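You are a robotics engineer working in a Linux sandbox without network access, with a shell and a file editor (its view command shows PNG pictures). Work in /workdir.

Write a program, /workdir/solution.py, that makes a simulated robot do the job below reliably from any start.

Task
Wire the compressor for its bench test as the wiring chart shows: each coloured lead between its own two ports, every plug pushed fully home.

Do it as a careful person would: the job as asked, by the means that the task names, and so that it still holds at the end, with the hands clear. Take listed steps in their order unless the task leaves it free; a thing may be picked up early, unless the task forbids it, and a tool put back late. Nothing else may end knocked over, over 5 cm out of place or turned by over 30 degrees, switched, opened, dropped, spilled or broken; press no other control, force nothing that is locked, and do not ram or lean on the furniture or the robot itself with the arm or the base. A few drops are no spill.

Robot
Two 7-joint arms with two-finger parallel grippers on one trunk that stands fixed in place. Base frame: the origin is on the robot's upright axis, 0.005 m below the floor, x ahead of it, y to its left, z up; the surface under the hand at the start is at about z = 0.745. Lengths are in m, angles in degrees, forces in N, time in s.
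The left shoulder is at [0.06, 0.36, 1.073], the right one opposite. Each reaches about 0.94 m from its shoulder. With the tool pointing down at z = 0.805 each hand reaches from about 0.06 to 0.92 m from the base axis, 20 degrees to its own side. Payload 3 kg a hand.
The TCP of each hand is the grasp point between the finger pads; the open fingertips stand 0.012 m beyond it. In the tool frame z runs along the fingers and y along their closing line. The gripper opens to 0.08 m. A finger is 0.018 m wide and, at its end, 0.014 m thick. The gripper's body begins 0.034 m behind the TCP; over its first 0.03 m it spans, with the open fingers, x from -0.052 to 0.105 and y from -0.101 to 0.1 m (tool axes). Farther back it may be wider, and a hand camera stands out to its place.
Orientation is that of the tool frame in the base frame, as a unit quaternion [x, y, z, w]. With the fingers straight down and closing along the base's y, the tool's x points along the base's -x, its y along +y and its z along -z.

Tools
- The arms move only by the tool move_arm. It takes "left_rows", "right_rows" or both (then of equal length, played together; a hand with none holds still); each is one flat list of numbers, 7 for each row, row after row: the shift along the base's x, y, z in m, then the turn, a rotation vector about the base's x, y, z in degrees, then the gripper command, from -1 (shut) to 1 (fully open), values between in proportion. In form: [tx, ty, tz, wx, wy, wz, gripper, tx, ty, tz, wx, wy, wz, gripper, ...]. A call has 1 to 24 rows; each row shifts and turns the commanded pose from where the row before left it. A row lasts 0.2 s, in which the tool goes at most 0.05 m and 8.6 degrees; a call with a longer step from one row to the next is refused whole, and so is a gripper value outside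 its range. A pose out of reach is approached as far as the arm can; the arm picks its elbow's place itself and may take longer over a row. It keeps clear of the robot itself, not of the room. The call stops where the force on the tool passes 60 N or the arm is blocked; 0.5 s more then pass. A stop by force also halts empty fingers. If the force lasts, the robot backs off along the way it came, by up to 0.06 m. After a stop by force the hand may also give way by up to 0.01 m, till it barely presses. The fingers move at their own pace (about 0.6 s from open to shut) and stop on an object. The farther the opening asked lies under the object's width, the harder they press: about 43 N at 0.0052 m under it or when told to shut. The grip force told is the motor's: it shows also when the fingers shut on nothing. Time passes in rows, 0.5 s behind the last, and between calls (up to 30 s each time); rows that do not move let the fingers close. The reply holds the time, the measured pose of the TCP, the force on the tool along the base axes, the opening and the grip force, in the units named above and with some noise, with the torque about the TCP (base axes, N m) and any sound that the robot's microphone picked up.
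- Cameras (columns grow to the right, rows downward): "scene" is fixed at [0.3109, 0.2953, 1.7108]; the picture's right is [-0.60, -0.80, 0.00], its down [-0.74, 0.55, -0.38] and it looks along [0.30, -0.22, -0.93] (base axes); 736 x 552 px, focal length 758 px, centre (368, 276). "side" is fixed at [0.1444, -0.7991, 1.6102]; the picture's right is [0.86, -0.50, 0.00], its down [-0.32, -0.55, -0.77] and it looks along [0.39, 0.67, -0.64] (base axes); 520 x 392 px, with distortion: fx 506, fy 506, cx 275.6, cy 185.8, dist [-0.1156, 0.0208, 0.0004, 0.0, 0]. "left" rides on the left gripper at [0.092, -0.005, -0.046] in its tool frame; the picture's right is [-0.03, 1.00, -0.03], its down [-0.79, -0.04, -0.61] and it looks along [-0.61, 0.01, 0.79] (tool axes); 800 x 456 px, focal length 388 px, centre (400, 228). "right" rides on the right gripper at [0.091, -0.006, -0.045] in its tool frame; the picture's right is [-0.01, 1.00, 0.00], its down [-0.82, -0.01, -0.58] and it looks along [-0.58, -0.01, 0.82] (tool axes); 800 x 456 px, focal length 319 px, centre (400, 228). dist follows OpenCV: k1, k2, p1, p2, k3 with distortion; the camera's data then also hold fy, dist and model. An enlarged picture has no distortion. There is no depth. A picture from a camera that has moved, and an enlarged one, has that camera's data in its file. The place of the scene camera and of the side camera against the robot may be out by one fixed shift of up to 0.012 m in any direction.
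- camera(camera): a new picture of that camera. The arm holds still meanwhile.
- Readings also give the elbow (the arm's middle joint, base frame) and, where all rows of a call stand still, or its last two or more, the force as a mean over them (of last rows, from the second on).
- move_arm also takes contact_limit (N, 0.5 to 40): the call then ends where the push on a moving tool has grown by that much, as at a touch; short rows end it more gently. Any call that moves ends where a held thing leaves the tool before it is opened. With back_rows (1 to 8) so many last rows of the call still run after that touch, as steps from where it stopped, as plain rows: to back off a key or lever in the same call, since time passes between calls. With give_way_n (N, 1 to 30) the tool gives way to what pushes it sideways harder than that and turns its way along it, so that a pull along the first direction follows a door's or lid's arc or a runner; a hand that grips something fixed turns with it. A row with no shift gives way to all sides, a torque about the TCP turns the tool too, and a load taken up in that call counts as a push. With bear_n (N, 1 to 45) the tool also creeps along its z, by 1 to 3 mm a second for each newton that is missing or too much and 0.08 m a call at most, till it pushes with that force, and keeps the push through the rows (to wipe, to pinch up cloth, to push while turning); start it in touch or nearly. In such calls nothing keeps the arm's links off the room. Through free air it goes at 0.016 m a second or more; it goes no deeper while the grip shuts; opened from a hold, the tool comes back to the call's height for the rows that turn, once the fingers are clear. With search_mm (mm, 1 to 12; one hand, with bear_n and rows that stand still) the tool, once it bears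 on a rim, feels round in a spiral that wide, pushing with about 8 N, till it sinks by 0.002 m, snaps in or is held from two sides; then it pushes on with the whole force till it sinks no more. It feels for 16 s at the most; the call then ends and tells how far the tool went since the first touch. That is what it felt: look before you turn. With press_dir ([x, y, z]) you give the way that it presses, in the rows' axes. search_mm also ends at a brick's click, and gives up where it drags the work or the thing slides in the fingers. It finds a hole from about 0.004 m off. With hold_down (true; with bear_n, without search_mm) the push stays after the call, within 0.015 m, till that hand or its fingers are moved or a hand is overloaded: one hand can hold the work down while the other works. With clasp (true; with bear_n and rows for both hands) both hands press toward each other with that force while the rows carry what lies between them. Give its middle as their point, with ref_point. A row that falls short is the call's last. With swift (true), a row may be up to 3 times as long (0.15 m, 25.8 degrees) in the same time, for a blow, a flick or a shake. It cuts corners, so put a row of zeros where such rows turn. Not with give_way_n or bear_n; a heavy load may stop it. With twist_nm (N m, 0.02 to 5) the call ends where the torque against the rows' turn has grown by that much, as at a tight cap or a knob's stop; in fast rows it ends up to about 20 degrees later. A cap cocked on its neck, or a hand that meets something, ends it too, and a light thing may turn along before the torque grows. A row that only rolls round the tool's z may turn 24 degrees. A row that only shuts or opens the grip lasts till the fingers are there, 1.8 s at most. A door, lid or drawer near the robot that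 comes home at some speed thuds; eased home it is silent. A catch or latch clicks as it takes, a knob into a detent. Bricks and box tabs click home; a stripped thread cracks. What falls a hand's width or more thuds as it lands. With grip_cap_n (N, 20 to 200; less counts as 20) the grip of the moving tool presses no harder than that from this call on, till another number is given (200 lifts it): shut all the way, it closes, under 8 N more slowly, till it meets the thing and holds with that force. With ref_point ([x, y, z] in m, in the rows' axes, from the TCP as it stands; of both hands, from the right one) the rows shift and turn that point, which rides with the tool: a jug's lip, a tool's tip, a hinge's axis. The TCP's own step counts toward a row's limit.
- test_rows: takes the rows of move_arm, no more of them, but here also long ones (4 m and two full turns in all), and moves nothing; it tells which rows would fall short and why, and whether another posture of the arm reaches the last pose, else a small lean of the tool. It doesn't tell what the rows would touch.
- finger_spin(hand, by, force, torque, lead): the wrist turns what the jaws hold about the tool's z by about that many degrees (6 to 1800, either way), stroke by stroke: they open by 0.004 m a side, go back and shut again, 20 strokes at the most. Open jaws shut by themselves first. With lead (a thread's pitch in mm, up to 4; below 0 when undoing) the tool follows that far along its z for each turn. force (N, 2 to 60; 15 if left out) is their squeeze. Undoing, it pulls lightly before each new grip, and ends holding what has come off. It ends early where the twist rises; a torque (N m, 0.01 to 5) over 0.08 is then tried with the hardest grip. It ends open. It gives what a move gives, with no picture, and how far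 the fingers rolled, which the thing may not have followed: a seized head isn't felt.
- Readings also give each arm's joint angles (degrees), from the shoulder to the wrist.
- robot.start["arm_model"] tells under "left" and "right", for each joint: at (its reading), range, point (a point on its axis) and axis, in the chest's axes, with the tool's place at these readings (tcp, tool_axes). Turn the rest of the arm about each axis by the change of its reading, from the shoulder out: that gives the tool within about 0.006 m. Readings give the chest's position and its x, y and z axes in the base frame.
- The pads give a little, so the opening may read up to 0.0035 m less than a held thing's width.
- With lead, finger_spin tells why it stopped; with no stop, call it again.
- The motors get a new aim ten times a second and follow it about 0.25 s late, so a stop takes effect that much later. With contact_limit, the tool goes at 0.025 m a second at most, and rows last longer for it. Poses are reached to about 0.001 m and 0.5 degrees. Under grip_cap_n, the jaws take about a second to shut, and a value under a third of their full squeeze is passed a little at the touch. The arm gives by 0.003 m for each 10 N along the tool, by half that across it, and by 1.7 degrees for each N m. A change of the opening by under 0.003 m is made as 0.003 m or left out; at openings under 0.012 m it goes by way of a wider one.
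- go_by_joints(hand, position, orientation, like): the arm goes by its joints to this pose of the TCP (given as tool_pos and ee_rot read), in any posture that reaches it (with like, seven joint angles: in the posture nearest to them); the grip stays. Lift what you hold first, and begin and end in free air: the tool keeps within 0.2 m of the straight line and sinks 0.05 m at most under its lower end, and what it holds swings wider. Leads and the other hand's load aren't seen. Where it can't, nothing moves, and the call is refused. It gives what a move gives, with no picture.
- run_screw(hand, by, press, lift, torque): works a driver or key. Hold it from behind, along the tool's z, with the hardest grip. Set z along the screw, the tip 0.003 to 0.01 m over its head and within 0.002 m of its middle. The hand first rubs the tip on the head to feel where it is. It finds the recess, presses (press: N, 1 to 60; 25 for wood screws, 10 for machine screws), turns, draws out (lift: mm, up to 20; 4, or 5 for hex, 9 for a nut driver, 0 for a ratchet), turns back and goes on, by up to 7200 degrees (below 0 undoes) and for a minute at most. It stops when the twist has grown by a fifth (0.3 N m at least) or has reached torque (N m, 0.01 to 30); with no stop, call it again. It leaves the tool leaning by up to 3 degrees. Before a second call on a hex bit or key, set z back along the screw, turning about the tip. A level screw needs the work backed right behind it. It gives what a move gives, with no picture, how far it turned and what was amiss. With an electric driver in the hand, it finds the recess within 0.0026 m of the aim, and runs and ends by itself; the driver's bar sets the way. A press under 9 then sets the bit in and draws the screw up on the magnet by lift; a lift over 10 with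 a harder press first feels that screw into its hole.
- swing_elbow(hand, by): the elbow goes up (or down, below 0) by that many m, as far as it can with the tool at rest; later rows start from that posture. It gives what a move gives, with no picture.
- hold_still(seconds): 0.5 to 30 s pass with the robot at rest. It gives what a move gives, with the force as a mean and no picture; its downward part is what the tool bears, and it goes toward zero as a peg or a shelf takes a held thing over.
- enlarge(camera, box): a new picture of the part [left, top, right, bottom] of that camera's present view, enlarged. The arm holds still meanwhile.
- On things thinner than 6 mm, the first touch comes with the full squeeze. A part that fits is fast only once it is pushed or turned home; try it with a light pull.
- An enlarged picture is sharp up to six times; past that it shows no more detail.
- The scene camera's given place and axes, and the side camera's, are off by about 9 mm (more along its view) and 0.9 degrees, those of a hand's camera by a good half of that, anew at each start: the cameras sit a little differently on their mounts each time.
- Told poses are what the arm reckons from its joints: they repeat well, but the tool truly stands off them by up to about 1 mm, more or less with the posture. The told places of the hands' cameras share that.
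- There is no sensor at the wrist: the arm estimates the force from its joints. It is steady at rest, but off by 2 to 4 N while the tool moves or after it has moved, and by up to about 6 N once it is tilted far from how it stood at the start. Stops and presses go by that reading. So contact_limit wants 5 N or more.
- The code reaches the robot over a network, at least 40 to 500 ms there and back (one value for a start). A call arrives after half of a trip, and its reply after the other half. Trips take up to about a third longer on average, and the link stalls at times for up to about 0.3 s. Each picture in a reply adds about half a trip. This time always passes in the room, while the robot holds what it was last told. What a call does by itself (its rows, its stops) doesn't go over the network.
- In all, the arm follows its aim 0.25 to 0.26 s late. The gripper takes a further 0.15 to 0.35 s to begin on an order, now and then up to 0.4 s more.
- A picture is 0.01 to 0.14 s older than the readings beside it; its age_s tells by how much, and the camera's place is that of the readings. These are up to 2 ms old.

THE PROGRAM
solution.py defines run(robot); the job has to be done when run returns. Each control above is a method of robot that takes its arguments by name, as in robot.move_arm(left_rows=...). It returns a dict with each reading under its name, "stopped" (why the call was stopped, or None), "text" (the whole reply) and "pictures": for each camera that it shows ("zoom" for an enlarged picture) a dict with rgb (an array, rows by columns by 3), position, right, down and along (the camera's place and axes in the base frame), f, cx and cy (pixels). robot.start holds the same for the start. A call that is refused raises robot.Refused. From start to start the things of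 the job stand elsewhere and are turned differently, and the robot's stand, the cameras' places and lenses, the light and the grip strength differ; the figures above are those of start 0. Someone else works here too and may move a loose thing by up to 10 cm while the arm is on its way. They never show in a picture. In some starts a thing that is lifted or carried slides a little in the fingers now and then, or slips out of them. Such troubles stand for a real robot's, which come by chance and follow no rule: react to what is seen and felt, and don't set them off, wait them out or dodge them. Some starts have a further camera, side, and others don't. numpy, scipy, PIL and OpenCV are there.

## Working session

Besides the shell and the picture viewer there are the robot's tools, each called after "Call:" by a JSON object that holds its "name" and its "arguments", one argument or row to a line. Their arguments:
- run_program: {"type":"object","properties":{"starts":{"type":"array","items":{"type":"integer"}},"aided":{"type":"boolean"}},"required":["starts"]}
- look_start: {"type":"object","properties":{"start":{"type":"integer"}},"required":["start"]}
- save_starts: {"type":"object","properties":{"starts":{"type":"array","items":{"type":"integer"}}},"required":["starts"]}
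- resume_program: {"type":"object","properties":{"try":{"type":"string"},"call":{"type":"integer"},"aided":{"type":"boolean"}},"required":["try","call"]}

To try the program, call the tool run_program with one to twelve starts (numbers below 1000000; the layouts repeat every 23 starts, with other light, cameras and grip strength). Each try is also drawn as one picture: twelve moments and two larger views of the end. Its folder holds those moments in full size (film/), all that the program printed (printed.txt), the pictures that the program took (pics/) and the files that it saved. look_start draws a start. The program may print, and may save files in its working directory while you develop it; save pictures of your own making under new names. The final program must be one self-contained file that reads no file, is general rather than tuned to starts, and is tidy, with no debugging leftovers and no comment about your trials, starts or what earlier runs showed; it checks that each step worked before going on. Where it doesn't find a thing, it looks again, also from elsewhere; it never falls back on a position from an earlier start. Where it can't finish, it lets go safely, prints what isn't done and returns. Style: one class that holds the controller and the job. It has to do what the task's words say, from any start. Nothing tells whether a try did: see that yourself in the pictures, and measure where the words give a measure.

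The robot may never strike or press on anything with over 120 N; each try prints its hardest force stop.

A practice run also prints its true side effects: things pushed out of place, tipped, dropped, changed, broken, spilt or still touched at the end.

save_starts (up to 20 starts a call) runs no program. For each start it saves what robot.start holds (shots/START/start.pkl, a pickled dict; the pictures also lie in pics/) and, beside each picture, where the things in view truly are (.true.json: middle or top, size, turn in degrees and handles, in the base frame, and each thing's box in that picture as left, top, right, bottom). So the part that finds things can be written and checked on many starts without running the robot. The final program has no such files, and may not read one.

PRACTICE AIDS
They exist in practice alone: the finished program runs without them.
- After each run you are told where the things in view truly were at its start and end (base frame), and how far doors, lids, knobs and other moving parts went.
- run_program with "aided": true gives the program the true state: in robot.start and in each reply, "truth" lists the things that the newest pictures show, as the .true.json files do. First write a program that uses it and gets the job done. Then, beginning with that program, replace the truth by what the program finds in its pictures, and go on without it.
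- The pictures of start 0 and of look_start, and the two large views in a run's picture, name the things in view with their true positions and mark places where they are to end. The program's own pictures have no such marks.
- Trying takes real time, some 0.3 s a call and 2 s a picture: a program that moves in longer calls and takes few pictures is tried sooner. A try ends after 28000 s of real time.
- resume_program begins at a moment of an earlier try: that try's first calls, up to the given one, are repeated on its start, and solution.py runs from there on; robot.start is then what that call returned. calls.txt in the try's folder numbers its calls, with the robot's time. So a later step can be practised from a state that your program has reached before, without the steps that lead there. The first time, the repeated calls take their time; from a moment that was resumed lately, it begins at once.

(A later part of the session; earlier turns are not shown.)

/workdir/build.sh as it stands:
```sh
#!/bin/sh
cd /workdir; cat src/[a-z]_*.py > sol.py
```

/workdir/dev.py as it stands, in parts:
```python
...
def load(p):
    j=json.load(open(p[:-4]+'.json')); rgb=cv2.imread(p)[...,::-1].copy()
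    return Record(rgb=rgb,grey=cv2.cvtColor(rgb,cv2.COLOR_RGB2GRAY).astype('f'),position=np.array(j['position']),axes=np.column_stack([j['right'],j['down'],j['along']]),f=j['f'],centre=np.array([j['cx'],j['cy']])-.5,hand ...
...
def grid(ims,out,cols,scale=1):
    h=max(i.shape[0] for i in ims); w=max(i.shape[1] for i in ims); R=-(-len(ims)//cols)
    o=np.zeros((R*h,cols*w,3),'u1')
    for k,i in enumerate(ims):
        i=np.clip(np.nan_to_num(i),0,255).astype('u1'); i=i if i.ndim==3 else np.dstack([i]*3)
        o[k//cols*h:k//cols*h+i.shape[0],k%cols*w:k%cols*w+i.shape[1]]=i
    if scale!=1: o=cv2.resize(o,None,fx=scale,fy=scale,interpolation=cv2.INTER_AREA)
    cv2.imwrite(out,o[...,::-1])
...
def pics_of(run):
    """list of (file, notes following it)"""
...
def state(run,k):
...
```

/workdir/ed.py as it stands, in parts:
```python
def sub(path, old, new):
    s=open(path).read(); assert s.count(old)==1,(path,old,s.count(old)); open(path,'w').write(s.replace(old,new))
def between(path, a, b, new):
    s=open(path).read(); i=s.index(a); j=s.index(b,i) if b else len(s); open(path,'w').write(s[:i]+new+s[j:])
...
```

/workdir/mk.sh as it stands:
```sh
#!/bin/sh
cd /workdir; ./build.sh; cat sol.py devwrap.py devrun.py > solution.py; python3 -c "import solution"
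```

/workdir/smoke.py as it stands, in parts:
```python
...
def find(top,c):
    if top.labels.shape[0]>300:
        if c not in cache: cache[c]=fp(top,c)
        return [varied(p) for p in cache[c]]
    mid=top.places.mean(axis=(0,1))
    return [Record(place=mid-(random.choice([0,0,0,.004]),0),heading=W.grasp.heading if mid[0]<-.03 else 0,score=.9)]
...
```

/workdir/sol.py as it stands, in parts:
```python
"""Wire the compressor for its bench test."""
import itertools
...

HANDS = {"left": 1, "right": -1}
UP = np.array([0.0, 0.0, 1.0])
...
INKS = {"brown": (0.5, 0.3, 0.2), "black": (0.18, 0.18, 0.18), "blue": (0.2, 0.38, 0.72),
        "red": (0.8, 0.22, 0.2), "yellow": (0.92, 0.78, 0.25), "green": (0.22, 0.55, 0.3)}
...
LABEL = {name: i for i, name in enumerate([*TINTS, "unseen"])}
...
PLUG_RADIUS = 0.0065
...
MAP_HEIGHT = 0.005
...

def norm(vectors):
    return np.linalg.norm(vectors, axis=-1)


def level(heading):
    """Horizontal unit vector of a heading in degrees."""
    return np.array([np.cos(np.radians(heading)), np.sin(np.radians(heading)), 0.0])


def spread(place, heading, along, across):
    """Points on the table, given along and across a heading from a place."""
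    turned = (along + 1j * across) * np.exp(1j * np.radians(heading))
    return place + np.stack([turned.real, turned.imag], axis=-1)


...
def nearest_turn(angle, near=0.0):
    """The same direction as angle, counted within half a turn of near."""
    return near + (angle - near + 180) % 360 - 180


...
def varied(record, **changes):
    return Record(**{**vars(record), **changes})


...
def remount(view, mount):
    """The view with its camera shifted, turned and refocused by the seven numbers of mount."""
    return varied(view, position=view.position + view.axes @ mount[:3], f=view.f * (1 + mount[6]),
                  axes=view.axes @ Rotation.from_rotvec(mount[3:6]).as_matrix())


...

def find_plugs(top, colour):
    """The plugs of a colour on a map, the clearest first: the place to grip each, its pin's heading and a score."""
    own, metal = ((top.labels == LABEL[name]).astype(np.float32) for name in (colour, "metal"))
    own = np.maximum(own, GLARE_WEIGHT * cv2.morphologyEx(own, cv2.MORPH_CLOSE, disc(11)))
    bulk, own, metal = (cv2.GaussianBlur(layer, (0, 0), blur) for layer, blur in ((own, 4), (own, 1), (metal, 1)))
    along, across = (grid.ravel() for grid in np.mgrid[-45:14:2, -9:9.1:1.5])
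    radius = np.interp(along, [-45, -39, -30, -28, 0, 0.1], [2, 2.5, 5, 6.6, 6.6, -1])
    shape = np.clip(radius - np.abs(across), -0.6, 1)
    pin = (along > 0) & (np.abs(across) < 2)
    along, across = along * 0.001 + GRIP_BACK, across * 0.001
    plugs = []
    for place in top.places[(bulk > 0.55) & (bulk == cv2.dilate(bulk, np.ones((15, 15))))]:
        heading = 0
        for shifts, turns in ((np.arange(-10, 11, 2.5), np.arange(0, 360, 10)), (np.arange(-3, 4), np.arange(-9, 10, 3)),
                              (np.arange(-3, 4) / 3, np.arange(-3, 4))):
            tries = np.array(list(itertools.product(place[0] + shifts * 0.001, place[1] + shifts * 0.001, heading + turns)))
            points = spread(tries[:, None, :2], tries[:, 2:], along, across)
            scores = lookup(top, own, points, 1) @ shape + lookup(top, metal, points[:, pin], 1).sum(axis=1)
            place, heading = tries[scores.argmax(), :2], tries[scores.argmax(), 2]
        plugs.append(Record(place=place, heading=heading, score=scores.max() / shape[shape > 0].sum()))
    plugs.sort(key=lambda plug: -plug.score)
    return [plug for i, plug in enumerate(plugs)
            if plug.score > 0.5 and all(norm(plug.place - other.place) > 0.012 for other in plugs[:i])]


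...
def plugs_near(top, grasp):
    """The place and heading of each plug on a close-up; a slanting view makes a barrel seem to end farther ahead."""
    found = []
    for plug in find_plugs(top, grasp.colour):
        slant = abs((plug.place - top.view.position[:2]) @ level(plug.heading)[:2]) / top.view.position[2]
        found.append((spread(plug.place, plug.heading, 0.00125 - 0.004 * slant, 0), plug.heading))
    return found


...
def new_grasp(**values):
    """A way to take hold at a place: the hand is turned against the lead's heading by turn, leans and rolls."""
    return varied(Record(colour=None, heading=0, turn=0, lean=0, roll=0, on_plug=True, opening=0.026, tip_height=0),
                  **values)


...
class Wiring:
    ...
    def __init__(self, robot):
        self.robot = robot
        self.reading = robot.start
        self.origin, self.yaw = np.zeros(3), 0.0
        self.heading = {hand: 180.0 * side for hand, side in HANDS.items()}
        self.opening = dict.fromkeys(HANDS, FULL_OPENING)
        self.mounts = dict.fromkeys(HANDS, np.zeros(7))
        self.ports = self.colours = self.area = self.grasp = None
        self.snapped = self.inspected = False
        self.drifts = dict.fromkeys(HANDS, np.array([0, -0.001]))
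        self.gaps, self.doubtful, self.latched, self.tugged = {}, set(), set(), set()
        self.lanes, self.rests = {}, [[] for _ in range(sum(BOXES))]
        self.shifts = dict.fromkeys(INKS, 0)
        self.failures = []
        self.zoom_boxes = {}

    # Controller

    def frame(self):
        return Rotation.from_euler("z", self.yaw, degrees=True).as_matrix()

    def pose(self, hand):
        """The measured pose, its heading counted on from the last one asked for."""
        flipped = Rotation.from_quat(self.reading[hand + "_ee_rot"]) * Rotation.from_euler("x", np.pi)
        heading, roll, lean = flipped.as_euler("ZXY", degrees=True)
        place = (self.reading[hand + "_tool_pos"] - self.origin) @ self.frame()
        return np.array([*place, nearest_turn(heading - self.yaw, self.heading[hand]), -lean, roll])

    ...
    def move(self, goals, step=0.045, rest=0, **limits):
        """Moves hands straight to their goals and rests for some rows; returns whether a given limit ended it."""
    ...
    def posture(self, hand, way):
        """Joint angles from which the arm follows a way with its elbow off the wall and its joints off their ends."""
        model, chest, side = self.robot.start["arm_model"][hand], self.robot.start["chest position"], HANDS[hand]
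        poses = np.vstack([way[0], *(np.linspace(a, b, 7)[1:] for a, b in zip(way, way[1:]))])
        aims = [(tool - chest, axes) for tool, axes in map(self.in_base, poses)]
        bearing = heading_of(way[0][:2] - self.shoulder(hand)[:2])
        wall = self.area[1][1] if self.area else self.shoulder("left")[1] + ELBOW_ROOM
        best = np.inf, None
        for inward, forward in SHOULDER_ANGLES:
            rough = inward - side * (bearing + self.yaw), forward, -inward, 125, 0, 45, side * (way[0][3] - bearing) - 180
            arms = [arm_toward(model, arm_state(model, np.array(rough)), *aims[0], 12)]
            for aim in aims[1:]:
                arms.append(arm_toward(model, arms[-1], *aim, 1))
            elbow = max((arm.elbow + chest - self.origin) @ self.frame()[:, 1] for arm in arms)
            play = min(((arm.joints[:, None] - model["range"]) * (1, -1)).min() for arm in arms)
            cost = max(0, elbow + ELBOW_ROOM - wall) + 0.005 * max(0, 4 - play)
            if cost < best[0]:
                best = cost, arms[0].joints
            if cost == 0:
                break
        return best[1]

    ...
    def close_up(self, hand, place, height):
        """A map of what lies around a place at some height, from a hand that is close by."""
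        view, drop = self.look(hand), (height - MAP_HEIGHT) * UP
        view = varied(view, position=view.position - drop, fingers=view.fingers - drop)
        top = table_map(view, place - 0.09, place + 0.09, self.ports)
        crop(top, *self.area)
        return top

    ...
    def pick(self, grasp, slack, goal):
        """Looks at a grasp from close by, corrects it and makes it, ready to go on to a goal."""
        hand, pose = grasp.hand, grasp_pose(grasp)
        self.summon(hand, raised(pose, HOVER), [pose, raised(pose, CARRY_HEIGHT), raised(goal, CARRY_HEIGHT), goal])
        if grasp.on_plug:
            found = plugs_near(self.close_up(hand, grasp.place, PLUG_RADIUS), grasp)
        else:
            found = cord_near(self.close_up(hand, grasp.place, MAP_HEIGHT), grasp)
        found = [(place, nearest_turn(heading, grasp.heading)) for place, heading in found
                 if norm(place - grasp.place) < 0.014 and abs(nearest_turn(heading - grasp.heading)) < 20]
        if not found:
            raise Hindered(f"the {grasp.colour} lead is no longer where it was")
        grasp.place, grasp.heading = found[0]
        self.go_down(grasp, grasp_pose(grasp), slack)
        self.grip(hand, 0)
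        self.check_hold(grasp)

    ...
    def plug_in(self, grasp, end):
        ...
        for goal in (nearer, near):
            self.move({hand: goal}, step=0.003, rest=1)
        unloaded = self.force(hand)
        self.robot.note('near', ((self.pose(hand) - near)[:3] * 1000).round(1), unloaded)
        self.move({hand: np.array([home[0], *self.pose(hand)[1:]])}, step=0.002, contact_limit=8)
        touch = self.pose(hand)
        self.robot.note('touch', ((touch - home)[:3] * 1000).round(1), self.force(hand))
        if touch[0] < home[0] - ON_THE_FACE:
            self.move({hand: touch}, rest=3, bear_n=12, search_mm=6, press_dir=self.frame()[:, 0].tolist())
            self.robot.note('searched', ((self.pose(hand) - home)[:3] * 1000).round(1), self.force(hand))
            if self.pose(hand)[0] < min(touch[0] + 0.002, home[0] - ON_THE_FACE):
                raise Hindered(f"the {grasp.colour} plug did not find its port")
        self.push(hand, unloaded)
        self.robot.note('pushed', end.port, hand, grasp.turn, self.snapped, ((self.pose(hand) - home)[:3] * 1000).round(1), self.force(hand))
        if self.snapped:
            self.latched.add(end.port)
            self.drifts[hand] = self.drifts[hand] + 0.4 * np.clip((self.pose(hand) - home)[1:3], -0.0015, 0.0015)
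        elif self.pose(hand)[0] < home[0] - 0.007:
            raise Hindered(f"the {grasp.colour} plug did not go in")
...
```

```bash
cd /workdir && python3 t27.py '013' | grep '^('; python3 t27.py '012' | grep '^('; grep -c slant runs/012_start46/solution.py runs/013_start49/solution.py; grep -h '## pushed .* -\?180' runs/013*/calls.log | cut -c1-50; grep -B3 -A4 REFUSED runs/013_start60/calls.log | cut -c1-200; for r in 64 66; do grep -B8 'not in the fingers' runs/013_start$r/calls.log | cut -c1-170; done
```

```text
(0, 20) 122 end x [-3.4 -1.6  0.1  1.3  2.1] end z [-0.6  0.   0.7]
(0, 30) 4 end x [-0.5 -0.4  0.4  1.5  1.7] end z [-0.4 -0.2  0.1]
(180, -8) 28 end x [-2.6  2.   4.4  6.   7.2] end z [-0.5 -0.   0.5]
(0, 20) 80 end x [-3.4 -1.7 -0.3  0.7  1.5] end z [-0.6 -0.1  0.4]
(0, 30) 2 end x [1.  1.  1.1 1.2 1.2] end z [-0.5 -0.1  0.2]
(180, -8) 7 end x [1.  1.2 2.6 4.2 4.6] end z [-0.1  0.1  0.3]
runs/012_start46/solution.py:3
runs/013_start49/solution.py:3
## pushed 5 left 180 True [ 2.9 -0.4  0.3] [-0.830
## pushed 3 left 180 True [ 4.4  0.  -0.5] [ 1.905
## pushed 3 left 180 True [ 3.2 -0.2 -0.2] [-1.018
## pushed 3 left 180 True [ 2.5 -0.2 -0. ] [ 2.763
## pushed 0 left 180 True [ 5.4 -0.3 -0.7] [-2.063
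## pushed 3 left 180 True [5.5 0.4 0.1] [-0.3147 -
## pushed 5 left 180 True [ 5.4  0.4 -0.2] [ 0.726
## pushed 11 right -180 True [5.5 0.3 0.4] [ 1.566
## pushed 5 left 180 True [ 7.2 -0.2 -0.1] [-3.782
## pushed 3 left 180 True [ 4.8  0.3 -0.2] [-1.930
## pushed 3 left 180 True [ 3.8 -0.3 -0.5] [-1.201
## pushed 9 right -180 True [ 4.5 -0.2 -0. ] [ -0.
## pushed 10 right -180 True [ 4.1  0.2 -0.3] [  4
## pushed 3 left 180 True [3.  0.3 0.5] [ 0.4795  
## pushed 3 left 180 True [-2.6 -0.2  0.6] [-1.780
## pushed 4 left 180 True [ 6.8  0.3 -0.8] [-7.515
## pushed 5 left 180 True [6.5 0.  0.2] [ 0.5591 -
## pushed 10 right -180 True [5.1 0.1 0.6] [ 1.905
## pushed 11 right -180 True [ 5.   0.1 -0.1] [-2.
## pushed 5 left 180 True [3.4 0.2 0.1] [ 2.8782 -
## pushed 3 left 180 True [1.3 0.1 0.3] [-0.4986  
## pushed 10 right -180 True [ 1.5  0.1 -0. ] [-1.
## pushed 3 left 180 True [4.4 0.4 0.8] [-4.011  -
## pushed 5 left 180 True [ 5.8  0.6 -0.2] [-1.864
## pushed 3 left 180 True [ 2.2  0.3 -0.2] [-0.413
## pushed 0 left 180 True [ 3.6  0.3 -0.6] [-2.764
## pushed 9 right -180 True [ 4.5  0.6 -0.1] [-1.2
## pushed 5 left 180 True [ 4.7 -0.2 -0. ] [-2.822
23 28.0 move_arm   l n7 p[0.6456, 0.2071, 0.8498] F[0.6, 0.8, -1.4] w0.0802 q[31, 28, -24, 125, -64, -2, -50] el0.27 
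24 None camera {'camera': 'left'}  
25 29.1 move_arm   l n2 p[0.6457, 0.2072, 0.8803] F[0.3, 0.0, -3.1] w0.0802 q[25, 22, -17, 127, -59, 1, -57] el0.30 
## REFUSED go_by_joints it found no way there; nothing moved
26 31.9 move_arm   l n10 p[0.576, 0.4313, 1.16] F[0.5, -1.3, -2.6] w0.0802 q[-22, -14, 12, 124, 7, 58, -195] el0.34 
27 32.9 move_arm   r n2 p[0.5463, -0.1857, 1.1594] F[-1.1, -0.5, -2.2] w0.0802 q[32, -14, -10, 124, -9, 59, -150] el-0.37 
28 37.9 go_by_joints   r n0 p[0.6102, -0.1092, 0.9003] F[-0.1, 0.4, -1.1] w0.0802 q[36, 20, -11, 120, 0, 32, 28] el-0.26 
29 None camera {'camera': 'right'}  
374 667.7 move_arm   l n3 p[0.7343, 0.2487, 0.8035] F[-0.3, 0.6, 0.8] w0.0800 q[13, 40, -3, 109, 7, 9, -183] el0.30 
375 None camera {'camera': 'left'}  
376 669.3 move_arm   l n4 p[0.7317, 0.2488, 0.8041] F[0.4, 0.0, 0.8] w0.0263 q[14, 40, -4, 110, 7, 10, -182] el0.30 
377 670.1 move_arm   l n1 p[0.7304, 0.2491, 0.78] F[-0.2, 0.1, 0.3] w0.0263 q[13, 43, -3, 109, 6, 7, -181] el0.30 
378 672.5 move_arm {'contact_limit': 8}  l n9 p[0.732, 0.2489, 0.745] F[-0.1, 1.0, 0.2] w0.0263 q[12, 48, -2, 106, 6, 4, -181] el0.30 
379 673.9 move_arm   l n2 p[0.732, 0.2488, 0.7447] F[0.0, 1.0, 0.2] w0.0129 q[12, 48, -2, 106, 6, 4, -181] el0.30 
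## refit [-2.7  0.4] 1.0 miss [ 0.6 -0.2 -0.4] w 0.0129
380 675.8 move_arm {'contact_limit': 12}  l n2 p[0.7314, 0.2488, 0.7805] F[1.1, 0.9, -0.3] w0.0000 q[13, 43, -3, 109, 5, 7, -180] el0.30 {'stopped': 'stopped in row 2 (le
## TROUBLE the brown lead is not in the fingers
605 None camera {'camera': 'left'}  
606 1185.9 move_arm   l n4 p[0.5149, 0.4582, 0.8206] F[1.9, -1.1, -0.3] w0.0257 q[20, 18, -27, 140, -20, 29, -56] el0.34 
607 1186.8 move_arm   l n1 p[0.5148, 0.4576, 0.7968] F[-0.5, -1.1, -0.1] w0.0257 q[19, 23, -26, 139, -20, 27, -56] el0.33 
608 1189.3 move_arm {'contact_limit': 8}  l n9 p[0.5147, 0.4572, 0.7613] F[0.7, 0.0, -0.2] w0.0257 q[18, 29, -25, 137, -19, 22, -54] el0.32 
609 1191.1 move_arm   l n2 p[0.5145, 0.4573, 0.7613] F[0.7, -0.1, 0.0] w0.0121 q[18, 29, -25, 137, -19, 22, -54] el0.32 
## refit [ 0.8 -3.6] 0.0 miss [-0.3 -0.4 -0.3] w 0.0121
610 1194.6 move_arm {'contact_limit': 12}  l n2 p[0.5145, 0.4577, 0.8256] F[-0.8, -0.9, -1.4] w0.0121 q[20, 17, -27, 140, -21, 30, -56] el0.34 
611 1203.7 move_arm {'contact_limit': 12}  l n15 p[0.7081, 0.3916, 0.8261] F[-1.1, -0.1, 1.1] w0.0000 q[-17, 34, 12, 116, -34, 10, -150] el0.42 {'stopped': 'stopped in ro
## TROUBLE the brown lead is not in the fingers
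```

```bash
cd /workdir && for f in runs/01[0123]*/calls.log; do grep '##' $f | grep -A2 'STEP.* cord at\|STEP.* rake' | awk -v f=$f '/STEP/{if($0 ~ /cord at|rake/) {n++; c=1} else c=0} /TROUBLE/{if(c) t++} END{if(n) print f, n, t+0}'; done; grep -h TROUBLE runs/01[123]*/calls.log | sed 's/the [a-z]* \(lead\|plug\)/the X/' | cut -c1-90 | sort | uniq -c; cat ed.py; cat src/b_ports.py src/c_chart.py
```

```text
runs/011_start24/calls.log 13 0
runs/011_start25/calls.log 9 0
runs/011_start30/calls.log 1 0
runs/011_start36/calls.log 4 0
runs/012_start46/calls.log 5 1
runs/012_start49/calls.log 10 8
runs/012_start50/calls.log 1 0
runs/012_start51/calls.log 3 0
runs/012_start52/calls.log 3 0
runs/012_start54/calls.log 2 0
runs/012_start55/calls.log 1 0
runs/012_start56/calls.log 1 0
runs/013_start58/calls.log 32 31
runs/013_start60/calls.log 7 0
runs/013_start61/calls.log 1 0
runs/013_start62/calls.log 3 0
runs/013_start65/calls.log 2 0
runs/013_start68/calls.log 1 0
      9 ## TROUBLE something is in the way of the fingers at the X
      1 ## TROUBLE stopped in row 2 (right hand): the force on the tool passed its limit at 75 N (
      1 ## TROUBLE stopped in row 3 (left hand): the arm was blocked; the commanded pose is now th
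      1 ## TROUBLE stopped in row 7 (left hand): the arm was blocked; the commanded pose is now th
     12 ## TROUBLE the X did not find its port
      3 ## TROUBLE the X is caught
     64 ## TROUBLE the X is no longer where it was
      3 ## TROUBLE the X is not in the fingers
def sub(path, old, new):
    s=open(path).read(); assert s.count(old)==1,(path,old,s.count(old)); open(path,'w').write(s.replace(old,new))
def between(path, a, b, new):
    s=open(path).read(); i=s.index(a); j=s.index(b,i) if b else len(s); open(path,'w').write(s[:i]+new+s[j:])
A,B,C,D,E,M,N,O=['/workdir/src/'+f+'.py' for f in 'a_head b_ports c_chart d_map e_hand m_control n_plan o_act'.split()]


def ring_scores(view, middle, across, half_size, cell, sizes):
    """How much each point of an upright patch looks like a port; returns the points and their scores."""
    a, b = np.meshgrid(*(np.arange(-round(h / cell), round(h / cell) + 1) * cell for h in half_size))
    points = middle + a[..., None] * across + b[..., None] * UP
    patch = sample(view.grey, project(view, points))
    best = np.zeros_like(patch)
    for size in sizes:
        reach = round(1.25 * size * RING_RADIUS / cell)
        radius = np.hypot(*np.mgrid[-reach:reach + 1, -reach:reach + 1]) * cell / (size * RING_RADIUS)
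        model = np.interp(radius, [0.12, 0.38, 0.55, 0.71, 0.92, 1.08], [0, 1, 1, 0, 0, 1]).astype(np.float32)
        scores = np.pad(cv2.matchTemplate(np.nan_to_num(patch), model, cv2.TM_CCOEFF_NORMED), reach)
        scores[ndimage.maximum_filter(np.isnan(patch), 2 * reach + 1)] = 0
        best = np.maximum(best, scores)
    return points, best


def port_row(view):
    """The row of ports that a view shows, from left to right, taken to be at their usual height."""
    height = TABLE_GUESS + PORT_HEIGHT
    sights = []
    for distance in 0.12 * 1.08 ** np.arange(20):
        middle = np.array([view.position[0] + distance, view.position[1], height])
        points, scores = ring_scores(view, middle, level(90), (0.32, 0.1), 0.001, [1.0])
        peaks = (scores > 0.6) & (scores == ndimage.maximum_filter(scores, 15))
        sights += zip(scores[peaks], points[peaks] - view.position)
    spots, scores = np.empty((0, 3)), np.empty(0)
    for score, direction in sorted(sights, key=lambda sight: -sight[0]):
        spot = view.position + direction * (height - view.position[2]) / direction[2]
        if score > 0.8 * scores.max(initial=0) and np.all(norm(spots - spot) > 0.015):
            spots, scores = np.vstack([spots, spot]), np.append(scores, score)
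    lines = [np.abs((spots - spot) @ level(yaw)) < 0.008 for spot in spots for yaw in range(-20, 21)]
    row = spots[max(lines, key=lambda near: np.sum(scores[near] ** 4), default=[])]
    return row[np.argsort(-row[:, 1])]


def in_box_pattern(places):
    """Whether sorted places along a line fall into the boxes' groups."""
    if len(places) != sum(BOXES):
        return False
    gaps = np.diff(places) / np.median(np.diff(places))
    return gaps.min() > 0.6 and np.array_equal(np.flatnonzero(gaps > 1.2) + 1, np.cumsum(BOXES)[:-1])


def locate_port(view, port, across, slack):
    """The pixel of a port's middle, looked for near where it is expected; None if it doesn't show."""
    cell = 0.0004
    half = 1.4 * RING_RADIUS + slack
    points, scores = ring_scores(view, port, across, (half, half), cell, 1.07 ** np.arange(-4, 3))
    row, column = np.unravel_index(np.argmax(scores), scores.shape)
    around = scores[row - 1:row + 2, column - 1:column + 2]
    if scores[row, column] < 0.72 or around.min() < 0.5:
        return None
    a, b = ((s[0] - s[2]) / (2 * (s[0] - 2 * s[1] + s[2])) for s in (around[1], around[:, 1]))
    return project(view, points[row, column] + cell * (a * across + b * UP))


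def remount(view, mount):
    """The view with its camera shifted, turned and refocused by the seven numbers of mount."""
    return varied(view, position=view.position + view.axes @ mount[:3], f=view.f * (1 + mount[6]),
                  axes=view.axes @ Rotation.from_rotvec(mount[3:6]).as_matrix())


def adjust(views, ports):
    """Fits the cameras' mounts and the ports to each hand's views; returns both and how often each port was seen."""
    mounts = np.zeros((2, 7))
    same_box = np.diff(np.repeat(np.arange(len(BOXES)), BOXES)) == 0
    nearer_side = np.repeat([0, 0, 1, 1], BOXES)
    # While the guess is rough, each camera uses few views and only its own side, lest it take a port for the next one.
    for slack, count in ((0.014, 2), (0.014, 4), (0.016, 5), (0.014, 7), (0.008, None), (0.004, None)):
        across = (ports[0] - ports[-1]) / norm(ports[0] - ports[-1])
        sightings = []
        for side, view in ((side, view) for side, hand in enumerate(HANDS) for view in views[hand][:count]):
            pixels = {i: locate_port(remount(view, mounts[side]), ports[i], across, slack)
                      for i in np.flatnonzero((nearer_side == side) | (slack < 0.01))}
            seen = [i for i, pixel in pixels.items() if pixel is not None]
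            sightings.append((view, side, seen, np.reshape([pixels[i] for i in seen], (-1, 2))))

        def misses(mounts, ports):
            return np.concatenate([project(remount(view, mounts[side]), ports[seen]) - pixels
                                   for view, side, seen, pixels in sightings])

        def residuals(guess, before=ports):
            mounts, ports = guess[:14].reshape(2, 7), guess[14:].reshape(-1, 3)
            steps = np.diff(ports, axis=0)
            return np.concatenate([misses(mounts, ports) / 0.4, mounts / MOUNT_DOUBT, (ports - before) / 0.03,
                                   steps[same_box, 2] / 0.0002,
                                   np.diff(steps, axis=0)[same_box[1:] & same_box[:-1]] / 0.0002], axis=None)

        fit = least_squares(residuals, np.append(mounts, ports), loss="soft_l1", x_scale=0.005, max_nfev=40).x
        mounts, ports = fit[:14].reshape(2, 7), fit[14:].reshape(-1, 3)
    seen = np.concatenate([sighting[2] for sighting in sightings]).astype(int)
    return dict(zip(HANDS, mounts)), ports, np.bincount(seen[norm(misses(mounts, ports)) < 2], minlength=len(ports))


def chart_colours(view):
    """The colour of the chart's dot for each port, from left to right; None if the row of dots doesn't show."""
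    smooth = cv2.GaussianBlur(view.rgb, (0, 0), 0.8) + 1
    shade = smooth / cv2.morphologyEx(smooth, cv2.MORPH_CLOSE, np.ones((25, 25)))
    ink = 1 - shade.min(axis=2)
    for radius in 3.0 * 1.15 ** np.arange(9):
        reach = round(1.6 * radius)
        model = np.clip(radius + 0.5 - np.hypot(*np.mgrid[-reach:reach + 1, -reach:reach + 1]), 0, 1)
        scores = np.pad(cv2.matchTemplate(ink, model.astype(np.float32), cv2.TM_CCOEFF_NORMED), reach)
        dots = np.argwhere((scores > 0.68) & (ink > 0.3) & (scores == ndimage.maximum_filter(scores, reach + 1)))
        dots = dots[np.argsort(-rays(view, dots[:, ::-1])[:, 1])]
        for first, last in itertools.combinations(dots, 2):
            length = norm(last - first)
            along = (dots - first) @ (last - first) / length
            off = norm(dots - first - np.outer(np.clip(along / length, 0, 1), last - first))
            if in_box_pattern(along[off < radius / 2]):
                seen = tint(np.log(shade[tuple(dots[off < radius / 2].T)]))
                twice = np.repeat(tint(np.log(list(INKS.values()))), 2, axis=0)
                choice = linear_sum_assignment(norm(seen[:, None] - twice) ** 2)[1]
                return [list(INKS)[i // 2] for i in choice]
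    return None


def tint(logs):
    """Red over green, blue over green and half the green, from the logarithms of red, green and blue."""
    return logs @ np.array([[1, 0, 0], [-1, -1, 0.5], [0, 1, 0]], np.float32)
```

```bash
cd /workdir && cp -r src src_013 && python3 - <<'E'
from ed import *
sub(D,'''def find_plugs(top, colour):''','''def dyed(top, colour):
    """The map with all leads in one colour, for where the light is too poor to tell them apart."""
    leads = (top.labels < len(INKS)) | (top.labels == LABEL["copper"])
    return varied(top, labels=np.where(leads, LABEL[colour], top.labels))


def find_plugs(top, colour):''')
sub(D,'''        slant = abs((plug.place - top.view.position[:2]) @ level(plug.heading)[:2]) / top.view.position[2]
        found.append((spread(plug.place, plug.heading, 0.00125 - 0.004 * slant, 0), plug.heading))''',
'''        slant = (plug.place - top.view.position[:2]) @ level(plug.heading)[:2] / top.view.position[2]
        ahead = max(0.008 * slant, -0.004 * slant) - 0.00125
        found.append((spread(plug.place, plug.heading, -ahead, 0), plug.heading))''')
between(O,'''        if grasp.on_plug:
            found = plugs_near''','''        if not found:''','''        find, height = (plugs_near, PLUG_RADIUS) if grasp.on_plug else (cord_near, MAP_HEIGHT)
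        top = self.close_up(hand, grasp.place, height)
        found = [(place, nearest_turn(heading, grasp.heading))
                 for place, heading in find(top, grasp) + find(dyed(top, grasp.colour), grasp)
                 if norm(place - grasp.place) < 0.014 and abs(nearest_turn(heading - grasp.heading)) < 20]
''')
sub(O,'''            self.move({hand: touch}, rest=3, bear_n=12, search_mm=6, press_dir=self.frame()[:, 0].tolist())''',
'''            in_hole = self.move({hand: touch}, rest=3, bear_n=12, search_mm=6, press_dir=self.frame()[:, 0].tolist())''')
sub(O,'''            if self.pose(hand)[0] < min(touch[0]''','''            if not in_hole and self.pose(hand)[0] < min(touch[0]''')
E
./build.sh; cat dev.py; grep -h '## seat' runs/013*/calls.log | awk '{print $NF}' | sort -n | awk '{a[NR]=$1} END{print NR, a[1], a[5], a[10], a[20], a[int(NR/2)]}'
```

```text
import json,glob,pickle,cv2,numpy as np
from types import SimpleNamespace as Record
np.set_printoptions(precision=4,suppress=True,linewidth=200)
def load(p):
    j=json.load(open(p[:-4]+'.json')); rgb=cv2.imread(p)[...,::-1].copy()
    return Record(rgb=rgb,grey=cv2.cvtColor(rgb,cv2.COLOR_RGB2GRAY).astype('f'),position=np.array(j['position']),axes=np.column_stack([j['right'],j['down'],j['along']]),f=j['f'],centre=np.array([j['cx'],j['cy']])-.5,hand='left' if 'left' in p else 'right',path=p)
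def views(run):
    L=pickle.load(open(run+'/log.pkl','rb'))
    fs=[f for f in sorted(glob.glob(run+'/pics/*.png')) if '/000_' not in f]
    out=[]
    for f,(tag,h,pose) in zip(fs,L['log']):
        v=load(f); v.tag=tag; v.pose=pose; out.append(v)
    return out,L
def log8(n):
    d=pickle.load(open(f'runs/008_start{n}/log.pkl','rb'))
    for v in d['views']: v.rgb=v.rgb.astype('f'); v.grey=cv2.cvtColor(v.rgb,cv2.COLOR_RGB2GRAY)
    return d
S8=[1, 2, 4, 6, 9, 13, 20, 21, 22, 7, 8, 10]
def grid(ims,out,cols,scale=1):
    h=max(i.shape[0] for i in ims); w=max(i.shape[1] for i in ims); R=-(-len(ims)//cols)
    o=np.zeros((R*h,cols*w,3),'u1')
    for k,i in enumerate(ims):
        i=np.clip(np.nan_to_num(i),0,255).astype('u1'); i=i if i.ndim==3 else np.dstack([i]*3)
        o[k//cols*h:k//cols*h+i.shape[0],k%cols*w:k%cols*w+i.shape[1]]=i
    if scale!=1: o=cv2.resize(o,None,fx=scale,fy=scale,interpolation=cv2.INTER_AREA)
    cv2.imwrite(out,o[...,::-1])
PAL=np.array([(130,70,30),(0,0,0),(40,80,255),(255,0,0),(255,230,0),(0,170,0),(255,255,255),(255,140,80),(185,185,170),(165,165,150),(110,110,130)],'u1')
def draw(top,plugs=(),paths=()):
    im=np.ascontiguousarray(PAL[top.labels][::-1,::-1]); hi=top.places[-1,-1]
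    px=lambda p:tuple(((hi-p)[::-1]*1000).round().astype(int).tolist())
    from sol import spread
    for w in paths:
        for p in w[::4]: cv2.circle(im,px(p),0,(0,255,255),-1)
    for p in plugs:
        c=spread(p.place,p.heading,np.array([-.011,.019,.034,.019,-.011]),np.array([.009,.009,0,-.009,-.009]))
        cv2.polylines(im,[np.array([px(q) for q in c])],True,(255,0,255),1)
    return im
def bench8(n):
    import re
    from sol import Wiring, heading_of
    d=log8(n)
    line=[l for l in open(f'runs/008_start{n}/calls.log') if 'move_arm' in l][-1]
    a,b=[np.array(eval(x)) for x in re.findall(r'p(\[[^\]]*\])',line)]
    w=Wiring(Record(start=pickle.load(open(f'shots/{n}/start.pkl','rb'))))
    w.yaw=heading_of(a-b)-heading_of(d['poses']['left']-d['poses']['right']); w.origin=a-w.frame()@d['poses']['left'][:3]
    w.ports=d['ports']; w.colours=d['col']
    return w,d
def pics_of(run):
    """list of (file, notes following it)"""
    fs=[f for f in sorted(glob.glob(f'runs/{run}/pics/*.png'),key=lambda f:int(f.split('/')[-1].split('_')[0])) if '/000_' not in f]
    out=[]
    for l in open(f'runs/{run}/calls.log'):
        w=l.split()
        if w[0]!='##' and w[2] in('camera','enlarge'): out.append([None,''])
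        elif out and w[0]=='##': out[-1][1]+=l
    if len(out)!=len(fs): print('pics',len(out),len(fs))
    for o,f in zip(out,fs): o[0]=f
    return out
def state(run,k):
    import gzip,sol
    st,labels,corner,n=pickle.load(gzip.open(f'runs/{run}/state{k:02d}.pkl'))
    w=sol.Wiring(Record(start=pickle.load(open('shots/0/start.pkl','rb')))); new=dict(vars(w)); vars(w).update(st)
    for a in new:
        if new[a] is not None and type(new[a])!=type(getattr(w,a)) and isinstance(new[a],(set,dict,list)): setattr(w,a,new[a])
    places=corner+np.moveaxis(np.indices(labels.shape),0,-1)*.001
    return w,Record(places=places,labels=labels)
310 0.51 0.6 0.65 0.81 0.87
```

```bash
cd /workdir && cat > t28.py <<'E'
from dev import *
from sol import *
import sys,re
from multiprocessing import Pool
def one(run):
    out=[]
    w,_=state(run,1); last=''
    for f,note in pics_of(run):
        if 'refit' in note and 'zoom' not in f:
            m=re.search(r'STEP (\d+) \w+ (\w+) \w+ (\w+) at \[\s*(\S+)\s+([^\s\]]+)\s*\] hd (\S+)',last)
            g=new_grasp(colour=m[2],on_plug=m[3]=='plug',place=np.array([float(m[4]),float(m[5])]),heading=float(m[6]))
            v=load(f); v.hand='left' if f.endswith('left.png') else 'right'
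            v.rgb=v.rgb.astype('f'); v.position=(v.position-w.origin)@w.frame(); v.axes=w.frame().T@v.axes; v=remount(v,w.mounts[v.hand]); v.fingers=np.zeros((0,10,3))
            w.look=lambda h:v
            find,h=(plugs_near,PLUG_RADIUS) if g.on_plug else (cord_near,MAP_HEIGHT)
            top=w.close_up(v.hand,g.place,h)
            r=[[(p,hd) for p,hd in find(t,g) if norm(p-g.place)<.014 and abs(nearest_turn(hd-g.heading))<20][:1] for t in (top,dyed(top,g.colour))]
            near=top.labels[norm(top.places-g.place)<(.006 if g.on_plug else .008)]
            frac=(near==LABEL[g.colour]).sum()/max(1,((near<6)|(near==7)).sum())
            out.append((run,m[1],m[2],m[3],bool(r[0]),bool(r[1]),round(1000*norm(r[0][0][0]-r[1][0][0]),1) if r[0] and r[1] else None,round(frac,2)))
        if 'STEP' in note: last=note
    return out
runs=[r[5:] for r in sorted(glob.glob('runs/%s*'%sys.argv[1]))]
res=sum(Pool(6).map(one,runs),[])
print(len(res))
for r in res:
    if not r[4] and r[5] and '58' in r[0]: continue
    if not r[4] or r[7]<.7: print(*r)
print('58 fixed',sum(not r[4] and r[5] and '58' in r[0] for r in res))
E
OMP_NUM_THREADS=1 timeout 550 python3 t28.py 013
```

```text
369
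58 fixed 31
```

```bash
cd /workdir && python3 - <<'E'
from ed import *
sub(A,'"""Wire the compressor for its bench test."""','''"""Wires the compressor for its bench test as the wiring chart shows.

The hands' cameras find the ports, read the chart and are calibrated against the ports. Then the table is mapped anew
before every step. First the leads are laid out side by side, so that no wired cord will lie over a loose plug. Then
each plug is picked up and pushed into its port till it snaps in, and its seat is looked at from close by.

Lengths are in metres, angles in degrees and forces in newtons, unless a comment says otherwise.
"""''')
between(A,'HANDS = {','\n\ndef norm','''HANDS = {"left": 1, "right": -1}  # the side along y on which each arm stands
UP = np.array([0.0, 0.0, 1.0])

# The bench and the leads
BOXES = (3, 2, 3, 4)  # ports in each box, from the left
RING_RADIUS = 0.011  # of the dark ring round a port
TABLE_GUESS = 0.74  # rough height of the table, till it has been measured
PORT_HEIGHT = 0.029  # rough height of the ports above it
PLUG_RADIUS = 0.0065
PIN_LENGTH = 0.016
GRIP_BACK = 0.019  # from the front of a plug's barrel to where it is gripped
ON_THE_FACE = 0.0105  # a plug that stops farther than this from home may have missed its hole
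HOME_GAP = 0.003  # the most by which a plug that is home seems to stand out
LANE_PITCH = 0.046  # between the leads that are laid out
MOST_STEPS = 140

# Pictures and maps: red, green and blue of the chart's dots against its paper, and tints against the bare table
INKS = {"brown": (0.5, 0.3, 0.2), "black": (0.18, 0.18, 0.18), "blue": (0.2, 0.38, 0.72),
        "red": (0.8, 0.22, 0.2), "yellow": (0.92, 0.78, 0.25), "green": (0.22, 0.55, 0.3)}
TINTS = {"brown": (0.22, -0.02, -0.2), "black": (-0.17, 0.32, -0.4), "blue": (-0.6, 0.85, -0.15),
         "red": (0.75, 0.2, -0.33), "yellow": (0, -0.8, 0.12), "green": (-0.7, -0.2, -0.08),
         "metal": (-0.17, 0.32, 0.05), "copper": (0.55, -0.4, -0.1), "table": (0, 0, 0), "shadow": (0, 0, -0.25)}
LABEL = {name: i for i, name in enumerate([*TINTS, "unseen"])}  # the leads' colours come first
CELL = 0.001
MAP_HEIGHT = 0.005  # above the table
GLARE_WEIGHT = 0.7  # how much a pale streak on a barrel counts as its colour
MOUNT_DOUBT = np.array([0.005, 0.005, 0.005, 0.01, 0.01, 0.01, 0.005])  # a camera's shift, turn in radians and focus

# The hands and arms
FULL_OPENING = 0.08
PORT_OPENING = 0.018  # frees a plug without touching its neighbours
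HOVER = 0.075  # height for a close look before a grasp
CARRY_HEIGHT = 0.08
TRAVEL_HEIGHT = 0.14
WRIST_REACH = (0.235, 0.70)  # from the shoulder
ELBOW_ROOM = 0.15  # from the wall
# Postures to try, the most usual first: how far the upper arm is turned inward and tipped forward
SHOULDER_ANGLES = ((12, 15), (0, 15), (25, 15), (25, 30), (45, 30), (60, 30), (80, 30), (-30, 15))
# Ways to hold a plug for its port: the hand's turn against the pin, its lean and a cost
PLUG_STYLES = ((0, 20, 0), (180, -8, 0.05), (-180, -8, 0.05), (0, 30, 0.1))

# Where to look for the ports, in the base frame: x of both hands, y of the left and y of the right one
PORT_SEARCH = ((0.60, 0.24, -0.10), (0.63, 0.28, -0.06), (0.56, 0.18, -0.16), (0.52, 0.26, -0.14))
# Places and poses of the left hand in the bench frame; the right hand takes their mirror images
PARKING = (-0.19, 0.04, 0.42, 0, 12, 0)
SURVEY_PLACES = ((-0.19, -0.04, 0.42), (-0.16, -0.11, 0.38), (-0.21, 0.03, 0.46))
SURVEY_STRIPS = ((27, -0.22, 0.03), (12, -0.48, -0.2))  # the hand's lean, and from and to which x it then looks
CALIBRATION_POSES = ((-0.13, -0.08, 0.16, 180, -8, 0), (-0.06, -0.14, 0.12, 180, -8, 0), (-0.06, 0.0, 0.12, 180, -8, 0),
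                     (-0.13, -0.22, 0.18, 180, -8, 0), (-0.07, -0.14, 0.12, 135, 0, -10),
                     (-0.15, -0.10, 0.12, 90, 5, -30), (-0.10, -0.19, 0.10, 90, 20, -10),
                     (-0.11, -0.18, 0.11, 50, 22, -22))
''')
between(M,'''        self.origin, self.yaw = np.zeros(3), 0.0''','''
    # Controller''','''        self.origin, self.yaw = np.zeros(3), 0.0
        self.heading = {hand: 180.0 * side for hand, side in HANDS.items()}  # counted through whole turns
        self.opening = dict.fromkeys(HANDS, FULL_OPENING)
        self.mounts = dict.fromkeys(HANDS, np.zeros(7))  # how each camera is off its given place
        self.drifts = dict.fromkeys(HANDS, np.array([0, -0.001]))  # along y and z, from a seen port to the felt one
        self.zoom_boxes = {}
        self.ports = self.colours = self.area = None
        self.grasp = None  # of the step that is under way
        self.failures = []  # the grasps of the steps that have failed
        self.shifts = dict.fromkeys(INKS, 0)  # how often each lead has been moved on the table
        self.lanes = {}
        self.rests = [[] for _ in range(sum(BOXES))]  # where each port's plug has been put down
        self.gaps = {}  # by how much the plugs that have been seen in their ports stand out
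        self.doubtful = set()  # ports that are to be looked at
        self.latched = set()  # ports whose plug has been heard to snap in
        self.tugged = set()  # ports whose plug may have been pulled loose since
        self.snapped = self.inspected = False
''')
E
cat > fin.sh <<'E'
cat src/[a-z]_*.py | grep -v 'robot.note' > final.py
E
sh fin.sh; awk 'length>120{print FILENAME": "FNR": "$0}' final.py; python3 -m pyflakes final.py 2>&1 | head; ./build.sh; ./mk.sh; python3 smoke.py 1 | tail -3;  python3 smoke.py 2 w | tail -3
```

```text
final.py: 362:         for shifts, turns in ((np.arange(-10, 11, 2.5), np.arange(0, 360, 10)), (np.arange(-3, 4), np.arange(-9, 10, 3)),
final.py: 364:             tries = np.array(list(itertools.product(place[0] + shifts * 0.001, place[1] + shifts * 0.001, heading + turns)))
final.py: 599:             rough = inward - side * (bearing + self.yaw), forward, -inward, 125, 0, 45, side * (way[0][3] - bearing) - 180
final.py: 866:                 cost += 0.002 * abs(option.roll) + beside * (1 + abs(option.roll) / 6) / 800 + min(1, 1200 * by_wired ** 2)
final.py: 879:         """The cost of the best place to go down between the boxes and a cord that lies close by them, and that place."""
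python3.13: No module named pyflakes
A step failed and will be tried anew: the black lead is caught
A step failed and will be tried anew: the green lead is caught
Not done: no plug is home in ports 1, 4, 5, 6, 7, 8, 9, 10, 11, 12, counted from the left.
A step failed and will be tried anew: the fingers are caught
A step failed and will be tried anew: the green lead is not in the fingers
Not done: no plug is home in ports 7, 9, counted from the left.
```

```bash
cd /workdir && python3 - <<'E'
from ed import *
between(D,'''    along, across = (grid.ravel() for grid in np.mgrid[-45''','''            points = spread(tries''','''    # The outline of a plug in millimetres from the front of its barrel.
    along, across = (grid.ravel() for grid in np.mgrid[-45:14:2, -9:9.1:1.5])
    radius = np.interp(along, [-45, -39, -30, -28, 0, 0.1], [2, 2.5, 5, 6.6, 6.6, -1])
    shape = np.clip(radius - np.abs(across), -0.6, 1)
    pin = (along > 0) & (np.abs(across) < 2)
    along, across = along * 0.001 + GRIP_BACK, across * 0.001
    coarse_to_fine = ((np.linspace(-0.01, 0.01, 9), np.arange(0, 360, 10)),
                      (np.linspace(-0.003, 0.003, 7), np.arange(-9, 10, 3)),
                      (np.linspace(-0.001, 0.001, 7), np.arange(-3, 4)))
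    plugs = []
    for place in top.places[(bulk > 0.55) & (bulk == cv2.dilate(bulk, np.ones((15, 15))))]:
        heading = 0
        for shifts, turns in coarse_to_fine:
            tries = np.array(list(itertools.product(place[0] + shifts, place[1] + shifts, heading + turns)))
''')
sub(M,'''        best = np.inf, None
        for inward, forward in SHOULDER_ANGLES:
            rough = inward - side * (bearing + self.yaw), forward, -inward, 125, 0, 45, side * (way[0][3] - bearing) - 180
''','''        last_joint = side * (way[0][3] - bearing) - 180
        best = np.inf, None
        for inward, forward in SHOULDER_ANGLES:
            rough = inward - side * (bearing + self.yaw), forward, -inward, 125, 0, 45, last_joint
''')
sub(N,'''                cost += 0.002 * abs(option.roll) + beside * (1 + abs(option.roll) / 6) / 800 + min(1, 1200 * by_wired ** 2)
''','''                roll = abs(option.roll)
                cost += 0.002 * roll + beside * (1 + roll / 6) / 800 + min(1, 1200 * by_wired ** 2)
''')
sub(N,'''"""The cost of the best place to go down between the boxes and a cord that lies close by them, and that place."""''',
'''"""The cost of the best place to go down between the boxes and a cord close by them, and that place."""''')
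E
sh fin.sh; awk 'length>120{print FILENAME": "FNR": "$0}' final.py; python3 - <<'E'
import ast,re,collections
s=open('/workdir/final.py').read(); t=ast.parse(s)
names=[n.name for n in ast.walk(t) if isinstance(n,ast.FunctionDef)]+[x.id for n in t.body if isinstance(n,ast.Assign) for x in n.targets]+[a.asname or a.name for n in t.body if isinstance(n,(ast.Import,ast.ImportFrom)) for a in n.names]
print('unused',[n for n in names if len(re.findall(r'\b'+n+r'\b',s))<2])
for f in ast.walk(t):
    if isinstance(f,ast.FunctionDef):
        st={n.id for n in ast.walk(f) if isinstance(n,ast.Name) and isinstance(n.ctx,ast.Store)}|{a.arg for a in f.args.args}
        ld={n.id for n in ast.walk(f) if isinstance(n,ast.Name) and isinstance(n.ctx,ast.Load)}
        if st-ld-{'_'}: print(f.name,st-ld)
E
./build.sh; ./mk.sh; python3 smoke.py 3 | tail -1; OMP_NUM_THREADS=1 timeout 500 python3 t28.py 013_start5
```

```text
unused ['__init__']
Not done: no plug is home in ports 1, 3, 4, 5, 6, 7, 8, 10, 11, 12, counted from the left.
79
58 fixed 31
```

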